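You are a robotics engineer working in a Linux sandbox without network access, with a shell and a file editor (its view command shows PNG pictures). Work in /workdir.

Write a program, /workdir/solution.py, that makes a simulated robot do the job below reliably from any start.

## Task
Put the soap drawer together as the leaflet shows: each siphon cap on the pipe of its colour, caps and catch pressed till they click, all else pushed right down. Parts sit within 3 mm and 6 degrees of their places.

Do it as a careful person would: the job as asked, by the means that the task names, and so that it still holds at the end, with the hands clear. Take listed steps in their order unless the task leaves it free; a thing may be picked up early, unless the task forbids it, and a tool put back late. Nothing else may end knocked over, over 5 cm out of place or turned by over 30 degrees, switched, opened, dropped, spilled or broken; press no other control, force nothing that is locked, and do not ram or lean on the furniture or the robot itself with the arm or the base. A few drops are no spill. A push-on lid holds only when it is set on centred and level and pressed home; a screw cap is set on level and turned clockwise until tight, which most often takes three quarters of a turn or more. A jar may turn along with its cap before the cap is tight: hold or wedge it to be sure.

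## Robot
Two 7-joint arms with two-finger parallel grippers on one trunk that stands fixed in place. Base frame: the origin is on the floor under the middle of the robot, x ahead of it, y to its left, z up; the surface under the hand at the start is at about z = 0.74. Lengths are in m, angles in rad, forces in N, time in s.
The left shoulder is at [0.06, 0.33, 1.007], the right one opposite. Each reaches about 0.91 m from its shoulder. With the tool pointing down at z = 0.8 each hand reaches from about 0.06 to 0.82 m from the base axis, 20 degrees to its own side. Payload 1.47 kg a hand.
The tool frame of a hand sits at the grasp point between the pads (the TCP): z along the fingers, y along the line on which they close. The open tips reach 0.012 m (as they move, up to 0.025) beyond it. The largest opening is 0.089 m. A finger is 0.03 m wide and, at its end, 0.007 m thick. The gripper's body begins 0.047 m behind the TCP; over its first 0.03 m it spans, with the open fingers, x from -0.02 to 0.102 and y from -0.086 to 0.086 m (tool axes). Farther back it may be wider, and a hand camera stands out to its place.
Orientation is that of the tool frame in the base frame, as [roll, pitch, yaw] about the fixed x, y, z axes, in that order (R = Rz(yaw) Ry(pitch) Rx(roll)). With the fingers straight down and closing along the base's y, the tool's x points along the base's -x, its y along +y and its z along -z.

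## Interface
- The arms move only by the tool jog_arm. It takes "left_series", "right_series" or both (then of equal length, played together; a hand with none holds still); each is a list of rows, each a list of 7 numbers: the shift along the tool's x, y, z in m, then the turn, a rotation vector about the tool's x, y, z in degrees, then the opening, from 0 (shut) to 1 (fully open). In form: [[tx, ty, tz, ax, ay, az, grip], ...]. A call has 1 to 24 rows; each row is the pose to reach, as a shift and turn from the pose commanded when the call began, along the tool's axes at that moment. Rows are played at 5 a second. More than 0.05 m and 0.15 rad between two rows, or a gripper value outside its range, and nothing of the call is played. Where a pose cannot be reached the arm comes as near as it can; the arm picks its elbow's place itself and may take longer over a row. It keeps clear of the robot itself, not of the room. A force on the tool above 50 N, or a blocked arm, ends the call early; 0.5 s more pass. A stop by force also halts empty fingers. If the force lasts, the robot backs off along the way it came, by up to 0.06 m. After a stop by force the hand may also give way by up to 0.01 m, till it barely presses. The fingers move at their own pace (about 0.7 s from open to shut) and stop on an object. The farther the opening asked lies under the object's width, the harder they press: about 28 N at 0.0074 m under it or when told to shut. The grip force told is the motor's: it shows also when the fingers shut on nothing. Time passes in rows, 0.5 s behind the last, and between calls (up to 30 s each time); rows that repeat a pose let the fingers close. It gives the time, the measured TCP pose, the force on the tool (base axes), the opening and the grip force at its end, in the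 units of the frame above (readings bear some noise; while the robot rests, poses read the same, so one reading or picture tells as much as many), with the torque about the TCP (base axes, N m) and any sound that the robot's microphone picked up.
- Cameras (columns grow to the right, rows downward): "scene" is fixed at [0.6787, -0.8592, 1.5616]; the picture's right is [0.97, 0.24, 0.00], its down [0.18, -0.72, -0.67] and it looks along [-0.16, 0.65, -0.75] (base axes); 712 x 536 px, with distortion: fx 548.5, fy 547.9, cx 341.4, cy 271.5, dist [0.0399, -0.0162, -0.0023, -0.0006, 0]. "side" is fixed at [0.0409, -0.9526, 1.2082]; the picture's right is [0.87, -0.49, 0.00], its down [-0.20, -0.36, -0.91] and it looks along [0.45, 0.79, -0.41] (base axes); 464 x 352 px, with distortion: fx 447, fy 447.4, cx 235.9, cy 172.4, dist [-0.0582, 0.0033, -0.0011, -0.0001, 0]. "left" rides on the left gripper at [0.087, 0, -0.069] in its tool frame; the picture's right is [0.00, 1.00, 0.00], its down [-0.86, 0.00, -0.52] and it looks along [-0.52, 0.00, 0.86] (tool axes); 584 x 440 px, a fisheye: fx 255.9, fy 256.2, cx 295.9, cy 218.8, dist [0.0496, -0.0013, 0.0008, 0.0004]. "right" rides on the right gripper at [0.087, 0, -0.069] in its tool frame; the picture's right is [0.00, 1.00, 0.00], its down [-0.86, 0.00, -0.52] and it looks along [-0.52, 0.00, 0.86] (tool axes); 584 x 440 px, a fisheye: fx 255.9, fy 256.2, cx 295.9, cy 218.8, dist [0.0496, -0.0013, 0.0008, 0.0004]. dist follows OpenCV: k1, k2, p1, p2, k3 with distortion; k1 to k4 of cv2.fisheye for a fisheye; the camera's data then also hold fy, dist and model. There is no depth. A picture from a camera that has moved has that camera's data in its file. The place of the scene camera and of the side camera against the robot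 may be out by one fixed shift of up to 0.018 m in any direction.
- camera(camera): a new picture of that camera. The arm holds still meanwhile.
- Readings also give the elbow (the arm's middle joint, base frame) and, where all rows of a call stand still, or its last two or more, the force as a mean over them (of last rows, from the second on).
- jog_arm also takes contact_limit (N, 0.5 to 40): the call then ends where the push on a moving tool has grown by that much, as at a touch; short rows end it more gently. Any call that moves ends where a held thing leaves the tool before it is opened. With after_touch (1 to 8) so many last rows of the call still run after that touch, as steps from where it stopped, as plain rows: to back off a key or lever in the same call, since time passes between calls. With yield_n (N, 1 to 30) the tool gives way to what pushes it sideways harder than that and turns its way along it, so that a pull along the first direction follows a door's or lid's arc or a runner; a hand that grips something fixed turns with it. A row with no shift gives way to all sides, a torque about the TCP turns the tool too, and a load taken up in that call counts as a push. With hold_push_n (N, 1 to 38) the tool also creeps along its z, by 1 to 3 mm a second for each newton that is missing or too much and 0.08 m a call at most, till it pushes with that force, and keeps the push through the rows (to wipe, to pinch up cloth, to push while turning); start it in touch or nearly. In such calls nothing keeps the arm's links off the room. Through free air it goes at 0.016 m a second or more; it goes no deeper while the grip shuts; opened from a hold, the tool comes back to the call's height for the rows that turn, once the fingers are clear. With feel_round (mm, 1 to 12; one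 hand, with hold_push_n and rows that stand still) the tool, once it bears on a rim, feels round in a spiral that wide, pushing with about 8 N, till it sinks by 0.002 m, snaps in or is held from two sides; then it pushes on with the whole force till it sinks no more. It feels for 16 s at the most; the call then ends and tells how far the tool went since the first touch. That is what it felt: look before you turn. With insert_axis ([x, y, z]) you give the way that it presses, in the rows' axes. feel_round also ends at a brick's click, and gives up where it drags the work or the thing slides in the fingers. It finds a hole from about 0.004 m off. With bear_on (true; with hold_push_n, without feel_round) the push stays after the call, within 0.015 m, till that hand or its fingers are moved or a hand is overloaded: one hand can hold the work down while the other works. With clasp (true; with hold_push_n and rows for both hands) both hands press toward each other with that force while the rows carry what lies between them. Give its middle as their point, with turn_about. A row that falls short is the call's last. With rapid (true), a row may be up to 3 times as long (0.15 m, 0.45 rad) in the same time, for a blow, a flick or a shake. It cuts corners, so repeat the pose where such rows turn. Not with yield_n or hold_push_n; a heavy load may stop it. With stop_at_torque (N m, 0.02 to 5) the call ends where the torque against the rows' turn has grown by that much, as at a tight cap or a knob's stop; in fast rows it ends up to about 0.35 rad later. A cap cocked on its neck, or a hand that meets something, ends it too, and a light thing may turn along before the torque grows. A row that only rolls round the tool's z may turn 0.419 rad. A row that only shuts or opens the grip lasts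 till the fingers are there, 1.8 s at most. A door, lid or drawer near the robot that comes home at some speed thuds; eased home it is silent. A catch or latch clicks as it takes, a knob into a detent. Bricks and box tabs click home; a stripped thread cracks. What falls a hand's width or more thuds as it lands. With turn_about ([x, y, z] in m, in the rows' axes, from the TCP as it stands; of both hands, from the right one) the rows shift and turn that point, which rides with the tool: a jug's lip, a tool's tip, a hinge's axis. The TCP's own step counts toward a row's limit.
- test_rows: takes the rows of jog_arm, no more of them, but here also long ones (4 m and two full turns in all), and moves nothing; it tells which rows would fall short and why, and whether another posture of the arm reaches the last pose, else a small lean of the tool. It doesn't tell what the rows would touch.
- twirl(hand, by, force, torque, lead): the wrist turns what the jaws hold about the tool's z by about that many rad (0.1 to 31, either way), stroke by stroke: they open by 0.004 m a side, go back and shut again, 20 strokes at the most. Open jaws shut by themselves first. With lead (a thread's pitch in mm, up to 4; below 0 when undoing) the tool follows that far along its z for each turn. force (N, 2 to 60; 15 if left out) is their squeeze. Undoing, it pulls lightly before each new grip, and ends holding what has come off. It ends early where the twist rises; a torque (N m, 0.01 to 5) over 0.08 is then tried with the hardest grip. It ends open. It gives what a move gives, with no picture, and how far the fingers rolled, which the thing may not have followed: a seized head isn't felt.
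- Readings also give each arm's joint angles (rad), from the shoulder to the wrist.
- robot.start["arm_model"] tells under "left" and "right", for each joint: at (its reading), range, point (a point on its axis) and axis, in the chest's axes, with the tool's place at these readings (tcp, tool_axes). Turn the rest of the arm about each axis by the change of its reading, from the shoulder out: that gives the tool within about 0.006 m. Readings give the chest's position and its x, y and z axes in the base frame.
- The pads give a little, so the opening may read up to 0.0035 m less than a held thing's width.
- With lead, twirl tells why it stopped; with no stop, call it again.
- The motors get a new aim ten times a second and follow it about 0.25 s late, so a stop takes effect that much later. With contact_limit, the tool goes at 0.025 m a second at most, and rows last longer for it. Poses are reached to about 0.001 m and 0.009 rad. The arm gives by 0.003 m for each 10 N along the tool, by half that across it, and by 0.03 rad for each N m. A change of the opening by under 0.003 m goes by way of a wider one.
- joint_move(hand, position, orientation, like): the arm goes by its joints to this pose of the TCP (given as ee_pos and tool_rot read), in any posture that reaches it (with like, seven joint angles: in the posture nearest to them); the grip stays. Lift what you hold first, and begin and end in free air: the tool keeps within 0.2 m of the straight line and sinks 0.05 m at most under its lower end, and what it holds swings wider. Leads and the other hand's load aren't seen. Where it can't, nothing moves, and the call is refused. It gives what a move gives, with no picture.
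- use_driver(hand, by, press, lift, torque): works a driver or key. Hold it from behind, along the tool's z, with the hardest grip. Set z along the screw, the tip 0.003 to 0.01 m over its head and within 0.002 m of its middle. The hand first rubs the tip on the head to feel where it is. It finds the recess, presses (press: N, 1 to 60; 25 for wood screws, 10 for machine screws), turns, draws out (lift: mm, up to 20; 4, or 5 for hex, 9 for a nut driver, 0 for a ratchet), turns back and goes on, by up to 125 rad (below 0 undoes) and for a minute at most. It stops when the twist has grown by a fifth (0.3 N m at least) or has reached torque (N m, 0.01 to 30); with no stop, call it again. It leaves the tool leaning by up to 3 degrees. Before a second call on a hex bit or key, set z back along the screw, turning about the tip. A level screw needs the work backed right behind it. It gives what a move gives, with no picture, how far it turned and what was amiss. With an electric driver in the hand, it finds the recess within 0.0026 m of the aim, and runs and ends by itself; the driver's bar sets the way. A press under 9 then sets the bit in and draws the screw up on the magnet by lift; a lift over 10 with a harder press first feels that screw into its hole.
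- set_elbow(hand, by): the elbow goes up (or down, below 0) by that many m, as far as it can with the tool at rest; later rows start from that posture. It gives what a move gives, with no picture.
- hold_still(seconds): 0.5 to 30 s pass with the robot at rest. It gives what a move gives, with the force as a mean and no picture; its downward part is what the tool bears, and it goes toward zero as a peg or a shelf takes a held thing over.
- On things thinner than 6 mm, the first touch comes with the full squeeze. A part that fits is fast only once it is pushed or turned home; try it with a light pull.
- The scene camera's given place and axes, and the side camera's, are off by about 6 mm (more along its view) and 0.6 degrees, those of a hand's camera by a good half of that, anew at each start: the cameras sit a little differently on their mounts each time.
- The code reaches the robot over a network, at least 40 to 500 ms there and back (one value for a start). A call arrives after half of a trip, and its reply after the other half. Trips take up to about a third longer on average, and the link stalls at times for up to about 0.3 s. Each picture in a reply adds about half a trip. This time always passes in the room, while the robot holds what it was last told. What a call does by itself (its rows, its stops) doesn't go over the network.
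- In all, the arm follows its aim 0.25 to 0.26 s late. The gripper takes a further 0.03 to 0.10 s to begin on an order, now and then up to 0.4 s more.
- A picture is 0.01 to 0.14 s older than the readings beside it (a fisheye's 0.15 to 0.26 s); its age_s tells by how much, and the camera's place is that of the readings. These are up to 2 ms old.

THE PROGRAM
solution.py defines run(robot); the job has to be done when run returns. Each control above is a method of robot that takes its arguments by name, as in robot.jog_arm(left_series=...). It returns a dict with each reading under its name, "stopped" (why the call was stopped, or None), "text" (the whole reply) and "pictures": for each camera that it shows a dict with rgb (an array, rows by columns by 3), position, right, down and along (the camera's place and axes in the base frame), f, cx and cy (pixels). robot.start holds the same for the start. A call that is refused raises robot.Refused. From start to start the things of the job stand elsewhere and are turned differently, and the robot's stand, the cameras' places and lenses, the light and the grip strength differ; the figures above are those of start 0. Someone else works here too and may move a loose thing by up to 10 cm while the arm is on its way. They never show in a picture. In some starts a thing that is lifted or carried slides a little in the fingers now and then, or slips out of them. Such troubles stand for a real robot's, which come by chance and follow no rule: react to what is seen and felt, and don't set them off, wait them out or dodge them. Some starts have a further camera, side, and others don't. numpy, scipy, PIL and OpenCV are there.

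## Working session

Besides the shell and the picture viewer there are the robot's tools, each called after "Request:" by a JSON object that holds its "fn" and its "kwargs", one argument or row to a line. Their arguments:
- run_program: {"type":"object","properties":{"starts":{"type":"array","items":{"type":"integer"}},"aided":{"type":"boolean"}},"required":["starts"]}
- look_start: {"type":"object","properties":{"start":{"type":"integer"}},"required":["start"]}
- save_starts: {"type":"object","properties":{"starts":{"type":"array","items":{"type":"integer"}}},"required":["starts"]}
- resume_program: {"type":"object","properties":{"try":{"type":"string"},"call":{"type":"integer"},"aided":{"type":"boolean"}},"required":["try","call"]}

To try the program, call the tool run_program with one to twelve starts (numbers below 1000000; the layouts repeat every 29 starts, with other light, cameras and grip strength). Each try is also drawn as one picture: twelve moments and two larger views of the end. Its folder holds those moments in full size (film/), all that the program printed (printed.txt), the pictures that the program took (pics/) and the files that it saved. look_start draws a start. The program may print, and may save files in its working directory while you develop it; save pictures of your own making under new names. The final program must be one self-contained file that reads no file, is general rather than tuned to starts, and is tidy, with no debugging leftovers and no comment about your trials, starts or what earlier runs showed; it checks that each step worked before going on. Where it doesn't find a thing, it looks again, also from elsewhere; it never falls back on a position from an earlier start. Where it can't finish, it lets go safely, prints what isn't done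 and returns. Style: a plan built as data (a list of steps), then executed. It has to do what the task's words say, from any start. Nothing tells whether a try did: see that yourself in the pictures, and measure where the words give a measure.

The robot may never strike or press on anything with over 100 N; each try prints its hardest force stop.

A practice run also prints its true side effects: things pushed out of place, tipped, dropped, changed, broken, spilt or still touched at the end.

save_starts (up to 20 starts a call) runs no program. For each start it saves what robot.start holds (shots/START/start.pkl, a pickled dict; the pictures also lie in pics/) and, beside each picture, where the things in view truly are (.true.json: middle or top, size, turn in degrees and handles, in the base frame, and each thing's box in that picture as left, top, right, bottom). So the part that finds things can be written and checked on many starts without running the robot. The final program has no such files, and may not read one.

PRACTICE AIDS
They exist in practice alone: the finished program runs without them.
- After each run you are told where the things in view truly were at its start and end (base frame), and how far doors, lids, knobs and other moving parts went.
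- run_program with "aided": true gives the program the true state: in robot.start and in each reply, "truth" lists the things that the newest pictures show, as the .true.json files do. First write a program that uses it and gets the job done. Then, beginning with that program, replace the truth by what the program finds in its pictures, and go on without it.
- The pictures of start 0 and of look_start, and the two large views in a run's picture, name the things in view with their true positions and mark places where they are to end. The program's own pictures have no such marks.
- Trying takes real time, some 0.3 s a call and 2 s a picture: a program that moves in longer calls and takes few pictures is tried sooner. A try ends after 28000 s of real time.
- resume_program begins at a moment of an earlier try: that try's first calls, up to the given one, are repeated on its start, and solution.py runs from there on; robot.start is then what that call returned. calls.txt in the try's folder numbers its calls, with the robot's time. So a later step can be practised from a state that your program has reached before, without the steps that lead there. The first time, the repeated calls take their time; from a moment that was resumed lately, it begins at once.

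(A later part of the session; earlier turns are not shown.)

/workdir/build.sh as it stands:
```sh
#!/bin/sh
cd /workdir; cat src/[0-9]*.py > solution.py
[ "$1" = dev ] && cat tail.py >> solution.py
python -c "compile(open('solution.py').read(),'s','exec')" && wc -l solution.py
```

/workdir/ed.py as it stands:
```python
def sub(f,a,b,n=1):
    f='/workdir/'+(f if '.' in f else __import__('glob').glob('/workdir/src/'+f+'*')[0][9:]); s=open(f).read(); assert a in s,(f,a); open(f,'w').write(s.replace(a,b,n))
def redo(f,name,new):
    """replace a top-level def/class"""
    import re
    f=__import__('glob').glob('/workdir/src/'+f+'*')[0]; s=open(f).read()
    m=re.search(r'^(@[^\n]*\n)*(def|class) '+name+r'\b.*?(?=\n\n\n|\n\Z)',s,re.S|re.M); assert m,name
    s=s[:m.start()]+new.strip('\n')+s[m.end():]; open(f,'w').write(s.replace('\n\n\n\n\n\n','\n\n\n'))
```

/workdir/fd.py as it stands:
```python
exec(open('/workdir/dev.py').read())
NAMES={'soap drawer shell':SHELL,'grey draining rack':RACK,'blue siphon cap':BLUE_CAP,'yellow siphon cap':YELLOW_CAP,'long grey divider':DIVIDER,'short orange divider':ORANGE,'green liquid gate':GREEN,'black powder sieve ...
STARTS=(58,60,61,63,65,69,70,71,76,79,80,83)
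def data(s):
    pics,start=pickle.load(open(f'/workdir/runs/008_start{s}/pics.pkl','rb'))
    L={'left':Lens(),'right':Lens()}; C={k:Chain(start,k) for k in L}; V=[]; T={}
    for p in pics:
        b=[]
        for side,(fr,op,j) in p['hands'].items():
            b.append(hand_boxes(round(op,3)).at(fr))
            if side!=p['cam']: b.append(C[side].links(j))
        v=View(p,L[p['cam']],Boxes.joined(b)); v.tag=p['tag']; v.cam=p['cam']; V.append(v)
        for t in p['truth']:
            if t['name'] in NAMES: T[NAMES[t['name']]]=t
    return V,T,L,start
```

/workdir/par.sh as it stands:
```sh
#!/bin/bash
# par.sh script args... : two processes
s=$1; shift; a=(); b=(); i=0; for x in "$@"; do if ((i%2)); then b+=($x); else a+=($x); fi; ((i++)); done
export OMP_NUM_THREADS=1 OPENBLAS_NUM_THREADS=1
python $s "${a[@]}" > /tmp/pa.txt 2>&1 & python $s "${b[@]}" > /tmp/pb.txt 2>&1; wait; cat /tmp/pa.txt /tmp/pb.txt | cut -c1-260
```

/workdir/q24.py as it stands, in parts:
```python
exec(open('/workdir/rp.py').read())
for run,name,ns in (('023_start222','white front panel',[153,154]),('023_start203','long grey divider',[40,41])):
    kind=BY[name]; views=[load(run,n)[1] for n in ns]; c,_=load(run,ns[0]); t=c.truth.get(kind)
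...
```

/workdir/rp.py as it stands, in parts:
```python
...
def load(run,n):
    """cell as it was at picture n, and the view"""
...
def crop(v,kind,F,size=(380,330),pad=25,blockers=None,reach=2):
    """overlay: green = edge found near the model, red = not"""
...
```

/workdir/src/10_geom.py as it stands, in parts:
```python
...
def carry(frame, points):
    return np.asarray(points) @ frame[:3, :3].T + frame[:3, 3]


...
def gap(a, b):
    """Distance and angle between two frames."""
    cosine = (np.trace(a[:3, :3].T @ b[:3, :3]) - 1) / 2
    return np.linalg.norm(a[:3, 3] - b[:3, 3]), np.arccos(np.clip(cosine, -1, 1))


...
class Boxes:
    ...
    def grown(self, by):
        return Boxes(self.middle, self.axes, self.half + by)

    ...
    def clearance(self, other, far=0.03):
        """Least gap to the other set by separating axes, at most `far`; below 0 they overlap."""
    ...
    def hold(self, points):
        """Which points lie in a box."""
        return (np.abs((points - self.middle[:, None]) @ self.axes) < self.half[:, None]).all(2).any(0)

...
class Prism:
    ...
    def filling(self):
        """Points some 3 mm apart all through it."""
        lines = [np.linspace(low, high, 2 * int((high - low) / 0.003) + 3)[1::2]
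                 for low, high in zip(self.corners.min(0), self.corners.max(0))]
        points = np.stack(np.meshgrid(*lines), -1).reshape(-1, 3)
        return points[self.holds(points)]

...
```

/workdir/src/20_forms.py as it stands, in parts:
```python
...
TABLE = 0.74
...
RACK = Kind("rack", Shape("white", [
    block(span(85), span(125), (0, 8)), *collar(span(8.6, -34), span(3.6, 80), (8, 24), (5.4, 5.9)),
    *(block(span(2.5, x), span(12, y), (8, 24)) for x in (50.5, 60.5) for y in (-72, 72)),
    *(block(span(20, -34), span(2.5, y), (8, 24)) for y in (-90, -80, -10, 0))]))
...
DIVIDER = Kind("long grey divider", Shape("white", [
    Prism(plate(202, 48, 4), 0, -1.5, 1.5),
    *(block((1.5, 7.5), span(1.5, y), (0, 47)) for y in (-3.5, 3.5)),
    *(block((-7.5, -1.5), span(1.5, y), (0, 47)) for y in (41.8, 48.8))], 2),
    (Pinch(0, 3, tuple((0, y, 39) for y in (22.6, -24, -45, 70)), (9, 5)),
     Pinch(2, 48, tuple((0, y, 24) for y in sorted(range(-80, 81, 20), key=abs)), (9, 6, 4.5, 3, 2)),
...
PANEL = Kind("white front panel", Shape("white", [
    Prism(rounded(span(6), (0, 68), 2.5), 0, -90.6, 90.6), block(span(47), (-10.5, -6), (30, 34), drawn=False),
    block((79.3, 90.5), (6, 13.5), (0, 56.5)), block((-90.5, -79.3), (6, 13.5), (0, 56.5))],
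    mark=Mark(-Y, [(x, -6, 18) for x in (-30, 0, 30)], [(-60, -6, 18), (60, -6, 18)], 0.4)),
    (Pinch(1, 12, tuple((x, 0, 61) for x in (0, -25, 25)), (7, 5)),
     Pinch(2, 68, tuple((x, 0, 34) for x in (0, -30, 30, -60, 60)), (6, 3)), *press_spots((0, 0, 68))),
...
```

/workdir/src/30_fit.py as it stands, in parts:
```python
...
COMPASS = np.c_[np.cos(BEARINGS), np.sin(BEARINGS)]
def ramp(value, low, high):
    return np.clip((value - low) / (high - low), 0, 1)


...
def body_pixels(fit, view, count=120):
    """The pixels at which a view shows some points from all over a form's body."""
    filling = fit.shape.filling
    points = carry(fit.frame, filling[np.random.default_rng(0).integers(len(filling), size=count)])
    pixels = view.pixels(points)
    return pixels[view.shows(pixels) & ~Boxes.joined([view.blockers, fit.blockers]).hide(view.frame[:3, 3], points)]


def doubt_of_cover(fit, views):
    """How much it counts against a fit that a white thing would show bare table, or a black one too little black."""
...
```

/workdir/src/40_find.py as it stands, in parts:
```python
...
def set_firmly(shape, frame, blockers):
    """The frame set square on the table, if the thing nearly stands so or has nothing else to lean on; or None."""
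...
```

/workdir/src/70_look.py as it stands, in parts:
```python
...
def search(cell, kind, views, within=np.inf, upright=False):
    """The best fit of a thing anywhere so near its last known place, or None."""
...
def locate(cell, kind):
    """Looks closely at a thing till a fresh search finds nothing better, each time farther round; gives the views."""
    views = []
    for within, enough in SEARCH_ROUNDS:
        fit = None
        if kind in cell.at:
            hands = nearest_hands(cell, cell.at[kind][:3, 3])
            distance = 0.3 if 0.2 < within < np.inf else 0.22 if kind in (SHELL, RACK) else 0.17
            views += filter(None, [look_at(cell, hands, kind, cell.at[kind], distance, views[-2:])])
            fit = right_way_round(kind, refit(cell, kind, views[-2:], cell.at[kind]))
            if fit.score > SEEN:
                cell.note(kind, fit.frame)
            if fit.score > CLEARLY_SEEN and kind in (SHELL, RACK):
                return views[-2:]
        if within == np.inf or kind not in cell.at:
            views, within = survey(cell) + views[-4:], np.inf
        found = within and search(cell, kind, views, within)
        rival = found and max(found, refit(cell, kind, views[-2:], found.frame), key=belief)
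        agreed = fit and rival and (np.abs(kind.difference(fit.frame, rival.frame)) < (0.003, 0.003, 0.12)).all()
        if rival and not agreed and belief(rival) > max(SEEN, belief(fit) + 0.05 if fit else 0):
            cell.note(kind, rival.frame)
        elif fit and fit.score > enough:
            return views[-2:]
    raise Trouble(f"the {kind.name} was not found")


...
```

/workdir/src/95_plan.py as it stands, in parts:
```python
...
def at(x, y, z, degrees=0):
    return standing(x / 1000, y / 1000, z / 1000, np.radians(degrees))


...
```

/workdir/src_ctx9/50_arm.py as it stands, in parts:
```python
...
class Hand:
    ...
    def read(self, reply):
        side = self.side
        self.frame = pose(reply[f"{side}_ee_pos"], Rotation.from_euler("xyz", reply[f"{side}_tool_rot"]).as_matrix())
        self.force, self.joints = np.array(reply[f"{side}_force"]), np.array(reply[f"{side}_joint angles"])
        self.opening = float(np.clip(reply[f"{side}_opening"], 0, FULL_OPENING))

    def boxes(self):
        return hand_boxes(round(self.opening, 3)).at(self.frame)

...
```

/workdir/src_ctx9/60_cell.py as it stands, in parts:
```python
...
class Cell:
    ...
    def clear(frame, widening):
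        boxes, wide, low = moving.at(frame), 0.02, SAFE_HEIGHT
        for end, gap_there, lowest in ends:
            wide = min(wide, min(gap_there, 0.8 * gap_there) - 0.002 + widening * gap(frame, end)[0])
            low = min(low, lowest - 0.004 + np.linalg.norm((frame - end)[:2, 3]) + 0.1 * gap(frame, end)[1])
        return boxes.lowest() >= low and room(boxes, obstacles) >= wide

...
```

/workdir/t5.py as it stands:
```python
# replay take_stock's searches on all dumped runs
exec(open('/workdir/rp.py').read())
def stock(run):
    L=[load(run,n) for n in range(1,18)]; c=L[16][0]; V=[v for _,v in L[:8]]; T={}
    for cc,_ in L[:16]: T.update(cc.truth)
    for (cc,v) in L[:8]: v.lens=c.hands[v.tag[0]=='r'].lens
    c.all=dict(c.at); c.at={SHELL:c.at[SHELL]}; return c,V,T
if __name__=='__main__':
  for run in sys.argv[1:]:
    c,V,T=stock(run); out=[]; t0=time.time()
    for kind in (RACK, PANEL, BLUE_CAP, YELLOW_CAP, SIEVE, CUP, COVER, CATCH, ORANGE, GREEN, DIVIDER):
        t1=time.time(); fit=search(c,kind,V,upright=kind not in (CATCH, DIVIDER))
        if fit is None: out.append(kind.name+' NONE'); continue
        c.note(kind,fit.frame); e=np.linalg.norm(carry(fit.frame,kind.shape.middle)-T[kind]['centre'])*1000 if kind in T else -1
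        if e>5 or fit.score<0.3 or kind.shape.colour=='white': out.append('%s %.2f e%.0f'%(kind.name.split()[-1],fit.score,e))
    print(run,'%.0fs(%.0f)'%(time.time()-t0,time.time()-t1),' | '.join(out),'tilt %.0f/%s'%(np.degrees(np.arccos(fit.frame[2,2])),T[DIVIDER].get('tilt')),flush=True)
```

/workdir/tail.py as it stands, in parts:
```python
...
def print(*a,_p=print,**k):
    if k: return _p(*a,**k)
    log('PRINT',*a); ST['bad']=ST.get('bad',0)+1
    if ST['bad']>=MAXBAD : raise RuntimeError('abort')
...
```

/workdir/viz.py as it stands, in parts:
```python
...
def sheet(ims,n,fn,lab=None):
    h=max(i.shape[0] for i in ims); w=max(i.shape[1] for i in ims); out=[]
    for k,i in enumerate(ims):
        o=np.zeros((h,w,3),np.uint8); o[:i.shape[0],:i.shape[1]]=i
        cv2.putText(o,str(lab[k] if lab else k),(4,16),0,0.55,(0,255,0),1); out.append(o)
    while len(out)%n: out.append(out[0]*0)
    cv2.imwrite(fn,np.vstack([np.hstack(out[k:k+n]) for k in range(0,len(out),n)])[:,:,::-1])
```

```bash
cd /workdir && cat > q27.py <<'EOF'
exec(open('/workdir/t5.py').read().split("if __name__")[0])
_b=belief; LOGS=[]
def belief(fit):
    b=_b(fit); LOGS.append((b,fit.score,fit)); return b
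leanings_of=lambda kind: []
ims=[]
for run,kind in (('012_start119',DIVIDER),('014_start148',DIVIDER),('019_start175',RACK)):
    c,V,T=stock(run); c.at={k:F for k,F in c.all.items() if k not in (kind,DIVIDER)}; LOGS.clear(); f=search(c,kind,V); print(run,T[kind])
    sh=kind.shape
    L=sorted((x for x in LOGS if np.linalg.norm(carry(x[2].frame,sh.middle)-T[kind]['centre'])<0.02),key=lambda x:-x[1])
    for b,s,fit in L[:9:3]:
        F=fit.frame; filling=carry(F,sh.filling)
        print('%.2f %.2f'%(b,s),np.round(carry(F,sh.middle),3),'tilt %.0f'%np.degrees(np.arccos(F[2,2])),'free %.4f'%sh.boxes.at(F).clearance(fit.blockers),'along %.2f'%(fit.blockers.grown(0.008).hold(filling) & (filling[:, 2] > TABLE + 0.016)).mean(),'shown',max(len(body_pixels(fit, view, 100)) for view in fit.views),'low %.4f'%(carry(F,sh.corners)[:,2].min()-TABLE),doubt_of_cover(fit,fit.views))
    fit=L[0][2]; ims+=[crop(v,kind,fit.frame,pad=30,blockers=fit.blockers) for v in fit.views[:3]]
    print({k.name:round(1000*sh.boxes.at(fit.frame).clearance(k.shape.boxes.at(F)),1) for k,F in c.at.items()})
sheet(ims,3,'v/a.png',list(range(9)))
EOF
OMP_NUM_THREADS=1 python q27.py
```

```text
012_start119 {'name': 'long grey divider', 'centre': [0.6, 0.131, 0.758], 'size': [0.015, 0.202, 0.048], 'yaw': 12.0, 'tilt': 90, 'foot_top_z': [0.734, 0.782]}
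0.18 0.36 [0.603 0.128 0.754] tilt 87 free -0.0095 along 0.09 shown 98 low 0.0040 0.0
{'shell': 30.0, 'rack': np.float64(-9.5), 'white front panel': 30.0, 'blue cap': 30.0, 'yellow cap': 30.0, 'black sieve': 30.0, 'purple cup': 30.0, 'teal cover': 30.0, 'red catch': 30.0, 'orange divider': 30.0, 'green gate': 30.0}
014_start148 {'name': 'long grey divider', 'centre': [0.6, 0.131, 0.758], 'size': [0.015, 0.202, 0.048], 'yaw': 12.0, 'tilt': 90, 'foot_top_z': [0.734, 0.782]}
0.18 0.23 [0.602 0.127 0.753] tilt 91 free -0.0069 along 0.00 shown 95 low 0.0054 0.0
{'shell': 30.0, 'rack': np.float64(-6.9), 'white front panel': 30.0, 'blue cap': 30.0, 'yellow cap': 30.0, 'black sieve': 30.0, 'purple cup': 30.0, 'teal cover': 30.0, 'red catch': 30.0, 'orange divider': 30.0, 'green gate': 30.0}
019_start175 {'name': 'grey draining rack', 'centre': [0.473, 0.296, 0.752], 'size': [0.17, 0.25, 0.024], 'yaw': -83.0, 'tilt': 0, 'foot_top_z': [0.74, 0.764]}
0.14 0.27 [0.475 0.295 0.752] tilt 0 free -0.0088 along 0.02 shown 98 low -0.0001 0.0
0.11 0.21 [0.476 0.295 0.752] tilt 0 free -0.0088 along 0.00 shown 97 low -0.0001 0.0
{'shell': 30.0, 'white front panel': 30.0, 'blue cap': 30.0, 'yellow cap': 30.0, 'black sieve': 30.0, 'purple cup': 30.0, 'teal cover': 30.0, 'red catch': 30.0, 'orange divider': np.float64(-2.7), 'green gate': np.float64(-8.8)}
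```

View /workdir/v/a.png

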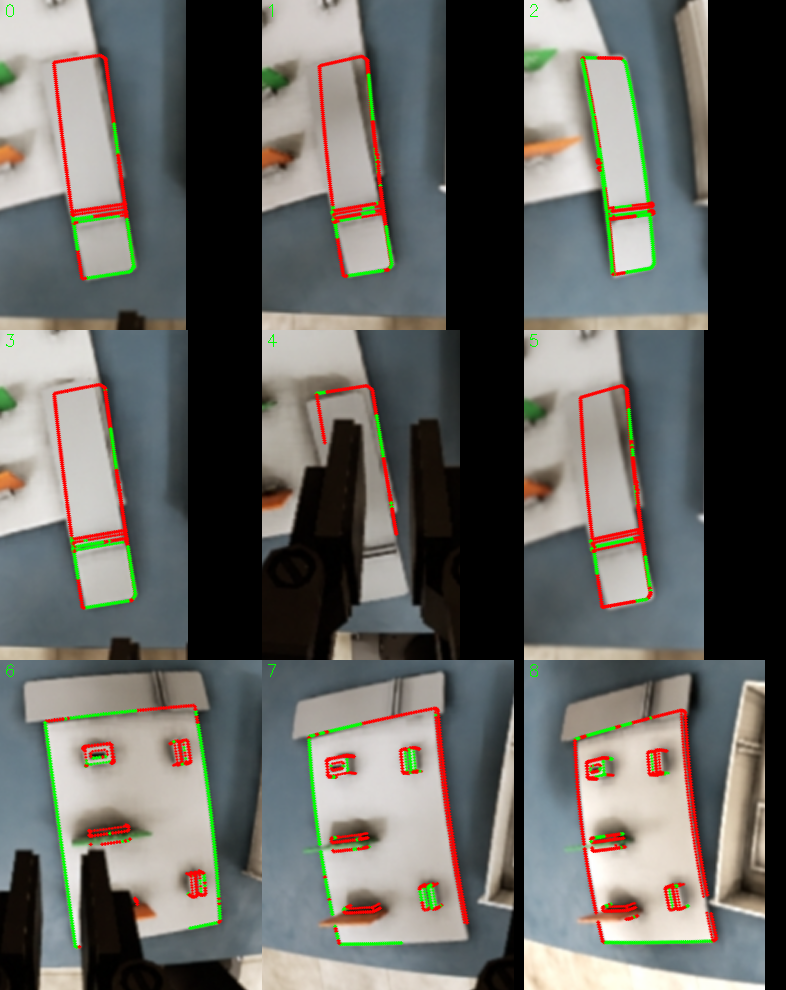

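```bash
cd /workdir && cat > /tmp/e.py <<'EOF'
exec(open('/workdir/ed.py').read())
redo('40','belief','''
def belief(fit):
    """A fit's score, less where the thing would be mostly hidden, sunk in others, unsteady or not upright,
    or where it is white and its edges may be those of something else."""
    shape, frame = fit.shape, fit.frame
    corners, filling = carry(frame, shape.corners), carry(frame, shape.filling)
    free, lowest, centre = shape.boxes.at(frame).clearance(fit.blockers), corners[:, 2].min(), filling.mean(0)
    footing = ((corners - centre)[corners[:, 2] < lowest + 0.005, :2] @ COMPASS.T).max(0).min()
    topples = free > 0.004 and set_firmly(shape, frame, fit.blockers) is None
    awry = 0.0 if frame[2, 2] > 0.9 else 0.08 if footing > 0.25 * (centre[2] - lowest) else 0.18
    shown = max(len(body_pixels(fit, view, 100)) for view in fit.views) / 100
    alongside = (fit.blockers.grown(0.008).hold(filling) & (filling[:, 2] > TABLE + 0.016)).mean()
    borrowed = max(ramp(alongside, 0.35, 0.6), ramp(fit.one_sided, 0.4, 0.7)) if shape.colour == "white" else 0.0
    grave = max(ramp(max(-free, TABLE + 0.003 - lowest), 0.005, 0.009), ramp(shown, 0.4, 0.15), borrowed)
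    return fit.score * (1 - max(0.5 * grave, 0.3 * topples, awry))
''')
sub('70','elif fit and fit.score > enough:','elif fit and fit.score > enough and belief(fit) > 0.7 * enough:')
EOF
python /tmp/e.py; export OMP_NUM_THREADS=1 OPENBLAS_NUM_THREADS=1; (python t6.py 0 > /tmp/t6a 2>&1 & python t6.py 1 > /tmp/t6b 2>&1; wait); cat /tmp/t6a /tmp/t6b | sort -k2,2 > /tmp/t6_after; grep -c ^ok /tmp/t6_after; grep -v ^ok /tmp/t6_after
```

```text
55
BAD _start95 orange divider [47, 48] 0.44 0.55 [-1. -0. -1.] 111 66 in 1s far72
BAD start127 green gate [56, 57] None None None 0  0s far275
BAD start177 orange divider [55, 56] 0.07 0.11 [  -6. -127.   23.] 0 90  1s far236
BAD start203 long grey divider [40, 41] 0.45 0.48 [ 7. -4. -2.] 1 0 in 6s far3
BAD start203 white front panel [122, 123] 0.31 0.66 [ 0. -1. -2.] 80 98  18s far30
BAD start209 long grey divider [40, 41] 0.32 0.41 [ 7. -1. -4.] 90 90 in 48s far11
BAD start221 black sieve [86, 87] 0.17 0.25 [11. 53.  3.] 128 0  2s far176
BAD start221 black sieve [96, 97] 0.20 0.35 [-9. -1. 16.] 178 124 in 4s far11
BAD start222 red catch [118, 119] 0.21 0.22 [13.  6.  0.] 90 90  1s far80
BAD start222 white front panel [153, 154] 0.42 0.47 [-45.  -9.  -2.] 2 2  5s far2
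```

```bash
cd /workdir && ./par.sh t5.py 014_start163 012_start134 014_start162 019_start198 019_start175 019_start200
```

```text
014_start163 213s(175) rack 0.35 e1 | panel 0.54 e1 | divider 0.43 e5 tilt 18/17
014_start162 188s(151) rack 0.26 e2 | panel 0.35 e2 | cap 0.29 e3 | divider 0.29 e3 tilt 90/90
019_start175 47s(13) rack 0.26 e3 | panel 0.62 e2 | gate 0.23 e9 | divider 0.51 e1 tilt 85/79
012_start134 53s(15) rack 0.37 e2 | panel 0.65 e0 | divider 0.36 e7 | divider 0.49 e2 tilt 13/17
019_start198 196s(156) rack 0.36 e2 | panel 0.64 e1 | gate 0.51 e6 | divider 0.39 e11 tilt 25/0
019_start200 49s(15) rack 0.36 e2 | panel 0.58 e2 | divider 0.45 e3 tilt 98/93
```

```bash
cd /workdir && cat > q28.py <<'EOF'
exec(open('/workdir/t5.py').read().split("if __name__")[0])
_b=belief; LOGS=[]
def belief(fit):
    b=_b(fit); LOGS.append((b,fit.score,fit)); return b
def report(kind,t,n=6):
    sh=kind.shape; print(t); seen=[]
    L=sorted((x for x in LOGS if np.linalg.norm(carry(x[2].frame,sh.middle)-t['centre'])<0.03),key=lambda x:-x[1]); out=[]
    for b,s,fit in L:
        F=fit.frame; filling=carry(F,sh.filling)
        if any(gap(F,G)[0]<0.003 and gap(F,G)[1]<0.1 for G in seen): continue
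        seen.append(F); out.append(fit)
        print('%.2f %.2f'%(b,s),np.round(carry(F,sh.middle),3),'up',np.round(F[2,:3],2),'free %.4f'%sh.boxes.at(F).clearance(fit.blockers),'along %.2f'%(fit.blockers.grown(0.008).hold(filling) & (filling[:, 2] > TABLE + 0.016)).mean(),'shown',max(len(body_pixels(fit, view, 100)) for view in fit.views),'low %.4f'%(carry(F,sh.corners)[:,2].min()-TABLE),'1s %.2f'%fit.one_sided,'firm',set_firmly(sh,F,fit.blockers) is not None)
        if len(seen)>=n: break
    LOGS.clear(); return out
ims=[]
if sys.argv[1]=='a':
  for run,kind,ns in (('023_start203',PANEL,[122,123]),('023_start209',DIVIDER,[40,41])):
    views=[load(run,n)[1] for n in ns]; c,_=load(run,ns[0]); t=c.truth.get(kind); search(c,kind,views,0.14); out=report(kind,t)
    ims+=[crop(v,kind,f.frame,pad=30,blockers=f.blockers) for f in out[:2] for v in f.views[:2]]
  print(PANEL.shape.footings); sheet(ims,4,'v/a.png',list(range(9)))
else:
    c,V,T=stock('019_start198'); kind=DIVIDER; c.at={k:F for k,F in c.all.items() if k is not DIVIDER}; search(c,kind,V); out=report(kind,T[kind],12)
    up=[f for f in out if abs(f.frame[2,2])>0.99][:1]
    sheet([crop(v,kind,f.frame,pad=30,blockers=f.blockers) for f in out[:1]+up for v in f.views[:4]],4,'v/b.png',list(range(9)))
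EOF
./par.sh q28.py a b
```

```text
{'name': 'white front panel', 'centre': [0.421, -0.339, 0.752], 'size': [0.182, 0.024, 0.068], 'yaw': 169.0, 'tilt': 98, 'foot_top_z': [0.735, 0.769]}
0.31 0.45 [ 0.421 -0.338  0.756] up [-0.    0.96  0.29] free 0.0300 along 0.00 shown 100 low -0.0009 1s 0.35 firm False
0.19 0.35 [ 0.422 -0.338  0.755] up [-0.  1.  0.] free 0.0300 along 0.00 shown 100 low 0.0030 1s 0.68 firm True
0.24 0.34 [ 0.437 -0.341  0.756] up [0.   0.96 0.29] free 0.0300 along 0.00 shown 100 low -0.0010 1s 0.45 firm False
0.26 0.31 [ 0.421 -0.339  0.752] up [-0.  1.  0.] free 0.0300 along 0.00 shown 100 low 0.0000 1s 0.49 firm True
0.21 0.30 [ 0.448 -0.344  0.755] up [-0.    0.96  0.29] free 0.0300 along 0.00 shown 100 low -0.0009 1s 0.45 firm False
0.17 0.30 [ 0.422 -0.335  0.757] up [0.01 0.95 0.31] free 0.0300 along 0.00 shown 100 low -0.0014 1s 0.65 firm False
{'name': 'long grey divider', 'centre': [0.532, 0.054, 0.769], 'size': [0.015, 0.202, 0.048], 'yaw': -163.0, 'tilt': 90, 'foot_top_z': [0.738, 0.8]}
0.32 0.39 [0.539 0.056 0.766] up [-0.97 -0.24 -0.02] free -0.0048 along 0.03 shown 89 low 0.0003 1s 0.13 firm False
0.31 0.37 [0.523 0.052 0.771] up [-0.97 -0.23 -0.02] free -0.0018 along 0.07 shown 94 low 0.0055 1s 0.16 firm False
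0.16 0.33 [0.55  0.061 0.766] up [-0.98 -0.21 -0.03] free -0.0095 along 0.02 shown 91 low 0.0029 1s 0.25 firm False
0.26 0.31 [0.523 0.051 0.771] up [ 0.97  0.23 -0.02] free -0.0020 along 0.08 shown 93 low 0.0065 1s 0.27 firm False
0.24 0.29 [0.511 0.048 0.774] up [-0.98 -0.21 -0.03] free -0.0023 along 0.12 shown 90 low 0.0109 1s 0.25 firm False
0.13 0.27 [0.527 0.033 0.752] up [-1.   -0.05  0.04] free -0.0090 along 0.01 shown 62 low 0.0035 1s 0.58 firm False
[[-1.     0.    -0.   ]
 [ 0.    -1.    -0.   ]
 [ 0.    -0.99   0.141]
 [-0.    -0.    -1.   ]
 [-0.    -0.     1.   ]
 [ 0.     1.     0.   ]
 [ 1.    -0.    -0.   ]]
{'name': 'long grey divider', 'centre': [0.546, 0.207, 0.772], 'size': [0.015, 0.202, 0.048], 'yaw': -89.0, 'tilt': 0, 'foot_top_z': [0.748, 0.796]}
0.35 0.43 [0.568 0.197 0.764] up [-0.7  -0.    0.71] free -0.0065 along 0.10 shown 96 low 0.0012 1s 0.29 firm False
0.34 0.41 [0.529 0.197 0.764] up [-0.7   0.    0.71] free -0.0059 along 0.11 shown 96 low 0.0018 1s 0.26 firm False
0.28 0.40 [0.549 0.197 0.776] up [ 0.42  0.02 -0.91] free 0.0041 along 0.04 shown 100 low 0.0118 1s 0.30 firm False
0.39 0.39 [0.546 0.197 0.776] up [ 0.42 -0.02  0.91] free 0.0026 along 0.04 shown 100 low 0.0102 1s 0.29 firm False
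0.38 0.38 [0.55  0.197 0.777] up [ 0.41 -0.01  0.91] free 0.0034 along 0.04 shown 100 low 0.0110 1s 0.24 firm False
0.37 0.37 [0.533 0.197 0.776] up [-0.42  0.02  0.91] free 0.0037 along 0.03 shown 100 low 0.0114 1s 0.28 firm False
0.31 0.37 [0.529 0.197 0.763] up [0.72 0.01 0.69] free -0.0061 along 0.12 shown 96 low 0.0016 1s 0.44 firm False
0.36 0.36 [0.552 0.197 0.776] up [-0.42  0.02  0.91] free 0.0032 along 0.03 shown 100 low 0.0109 1s 0.34 firm False
0.35 0.35 [0.535 0.197 0.776] up [ 0.42 -0.02  0.91] free 0.0027 along 0.03 shown 100 low 0.0103 1s 0.27 firm False
0.27 0.33 [0.568 0.197 0.775] up [ 0.43  0.02 -0.9 ] free 0.0033 along 0.03 shown 100 low 0.0109 1s 0.35 firm False
0.27 0.33 [0.532 0.196 0.776] up [ 0.49 -0.    0.87] free 0.0033 along 0.02 shown 100 low 0.0109 1s 0.42 firm False
0.33 0.33 [0.561 0.197 0.776] up [ 0.43 -0.02  0.9 ] free 0.0007 along 0.06 shown 100 low 0.0097 1s 0.38 firm False
```

View /workdir/v/a.png

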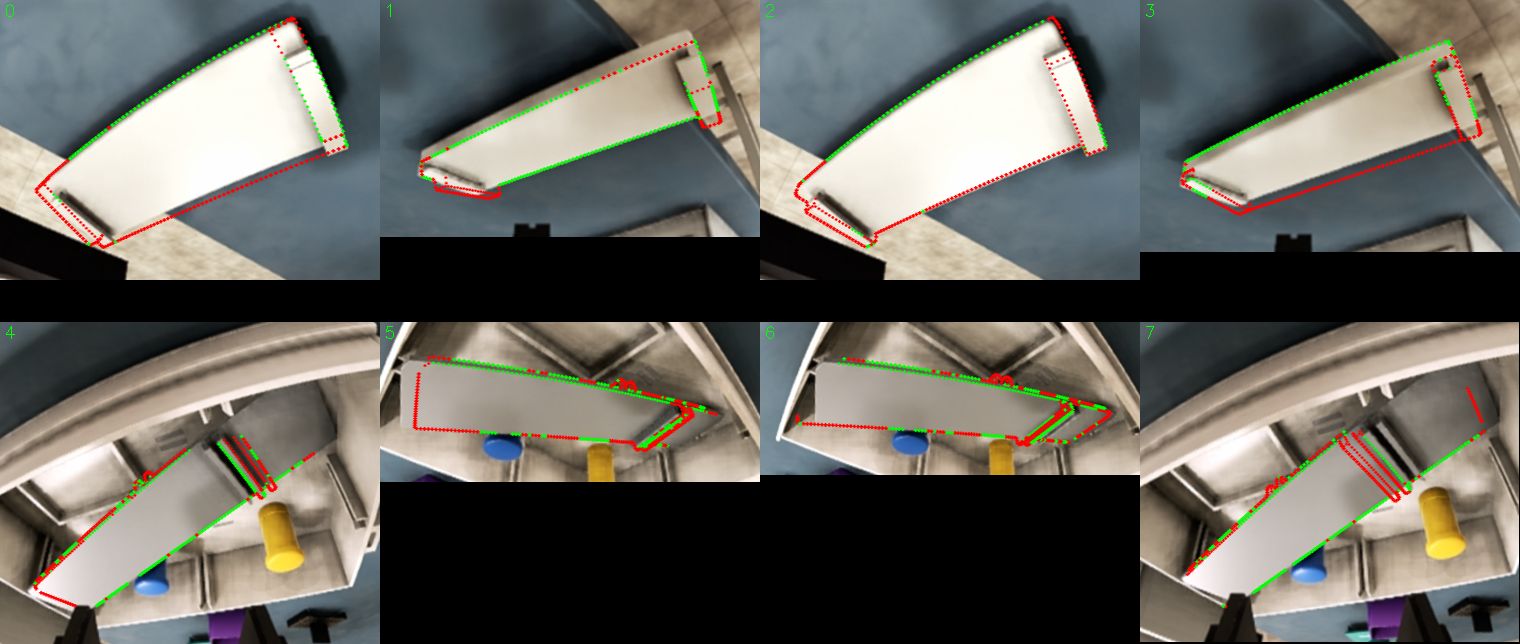

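View /workdir/v/b.png

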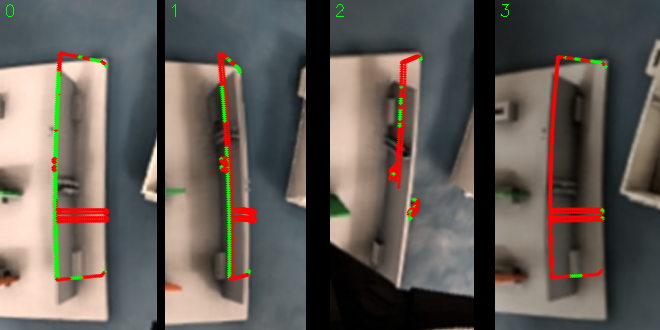

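```bash
cd /workdir && ./build.sh dev && ./par.sh mock.py $(seq 0 28) | grep -E "FAIL|!!!|Error|SLIDE" | cut -c1-250; cp -r src src_ctx10
```

```text
2326 solution.py
2 20s divider: SLIDE shell r w3 t0 c0.00 [-15.   -1.5], pick l w48 t12 c0.72, HAND r w3 t45 c0.00, in r w3 t0 c0.00
12 15s divider: SLIDE shell r w3 t0 c0.00 [-9.  3.], pick l w48 t0 c0.39, HAND r w3 t45 c0.00, in r w3 t0 c0.00 | sieve: SLIDE sieve r w30 t42 c2.15 [-18.   9.], pick r w5 t0 c0.03, in r w5 t0 c0.06
28 13s sieve: SLIDE shell l w3 t0 c0.00 [-13.5   1.5], pick r w5 t0 c0.01, in r w5 t0 c0.06 | cup: pick r w46 t12 c0.52, in r w46 t12 c1.30
3 24s divider: SLIDE shell r w3 t0 c0.02 [ 0.  -1.5], pick l w48 t0 c0.35, HAND r w3 t45 c0.00, in r w3 t12 c0.09 | orange: pick l w3 t24 c0.47, in l w3 t24 c0.70 | gate: pick l w3 t36 c0.79, in l w3 t36 c0.90 | sieve: pick r w30 t36 c1.04, PUT r w30
7 21s catch: SLIDE shell l w3 t0 c0.00 [-7.5  6. ], pick l w6 t12 c1.11, HAND r w28 t51 c0.00, in r w28 t0 c0.00
11 23s divider: SLIDE shell r w3 t0 c0.00 [-7.5 -3. ], pick l w48 t0 c0.41, HAND r w3 t45 c0.00, in r w3 t0 c0.00 | cup: pick r w46 t42 c1.68, PUT r w46 t42 c1.44[0.38 0.  ], pick r w60 t0 c0.00, in r w60 t0 c0.00
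17 19s divider: SLIDE shell l w3 t0 c0.00 [-16.5  -7.5], pick l w48 t0 c0.43, HAND r w3 t45 c0.00, in r w3 t0 c0.00
21 31s cup: SLIDE e cup r w46 t48 c2.03 [-10.5 -16.5], pick r w60 t0 c0.06, in r w60 t0 c0.00 | catch: pick l w6 t0 c1.02, HAND r w28 t45 c0.00, in r w28 t0 c0.00
25 15s divider: SLIDE shell r w3 t0 c0.00 [-15.   0.], pick l w48 t12 c0.68, HAND r w3 t45 c0.00, in r w3 t0 c0.00
```

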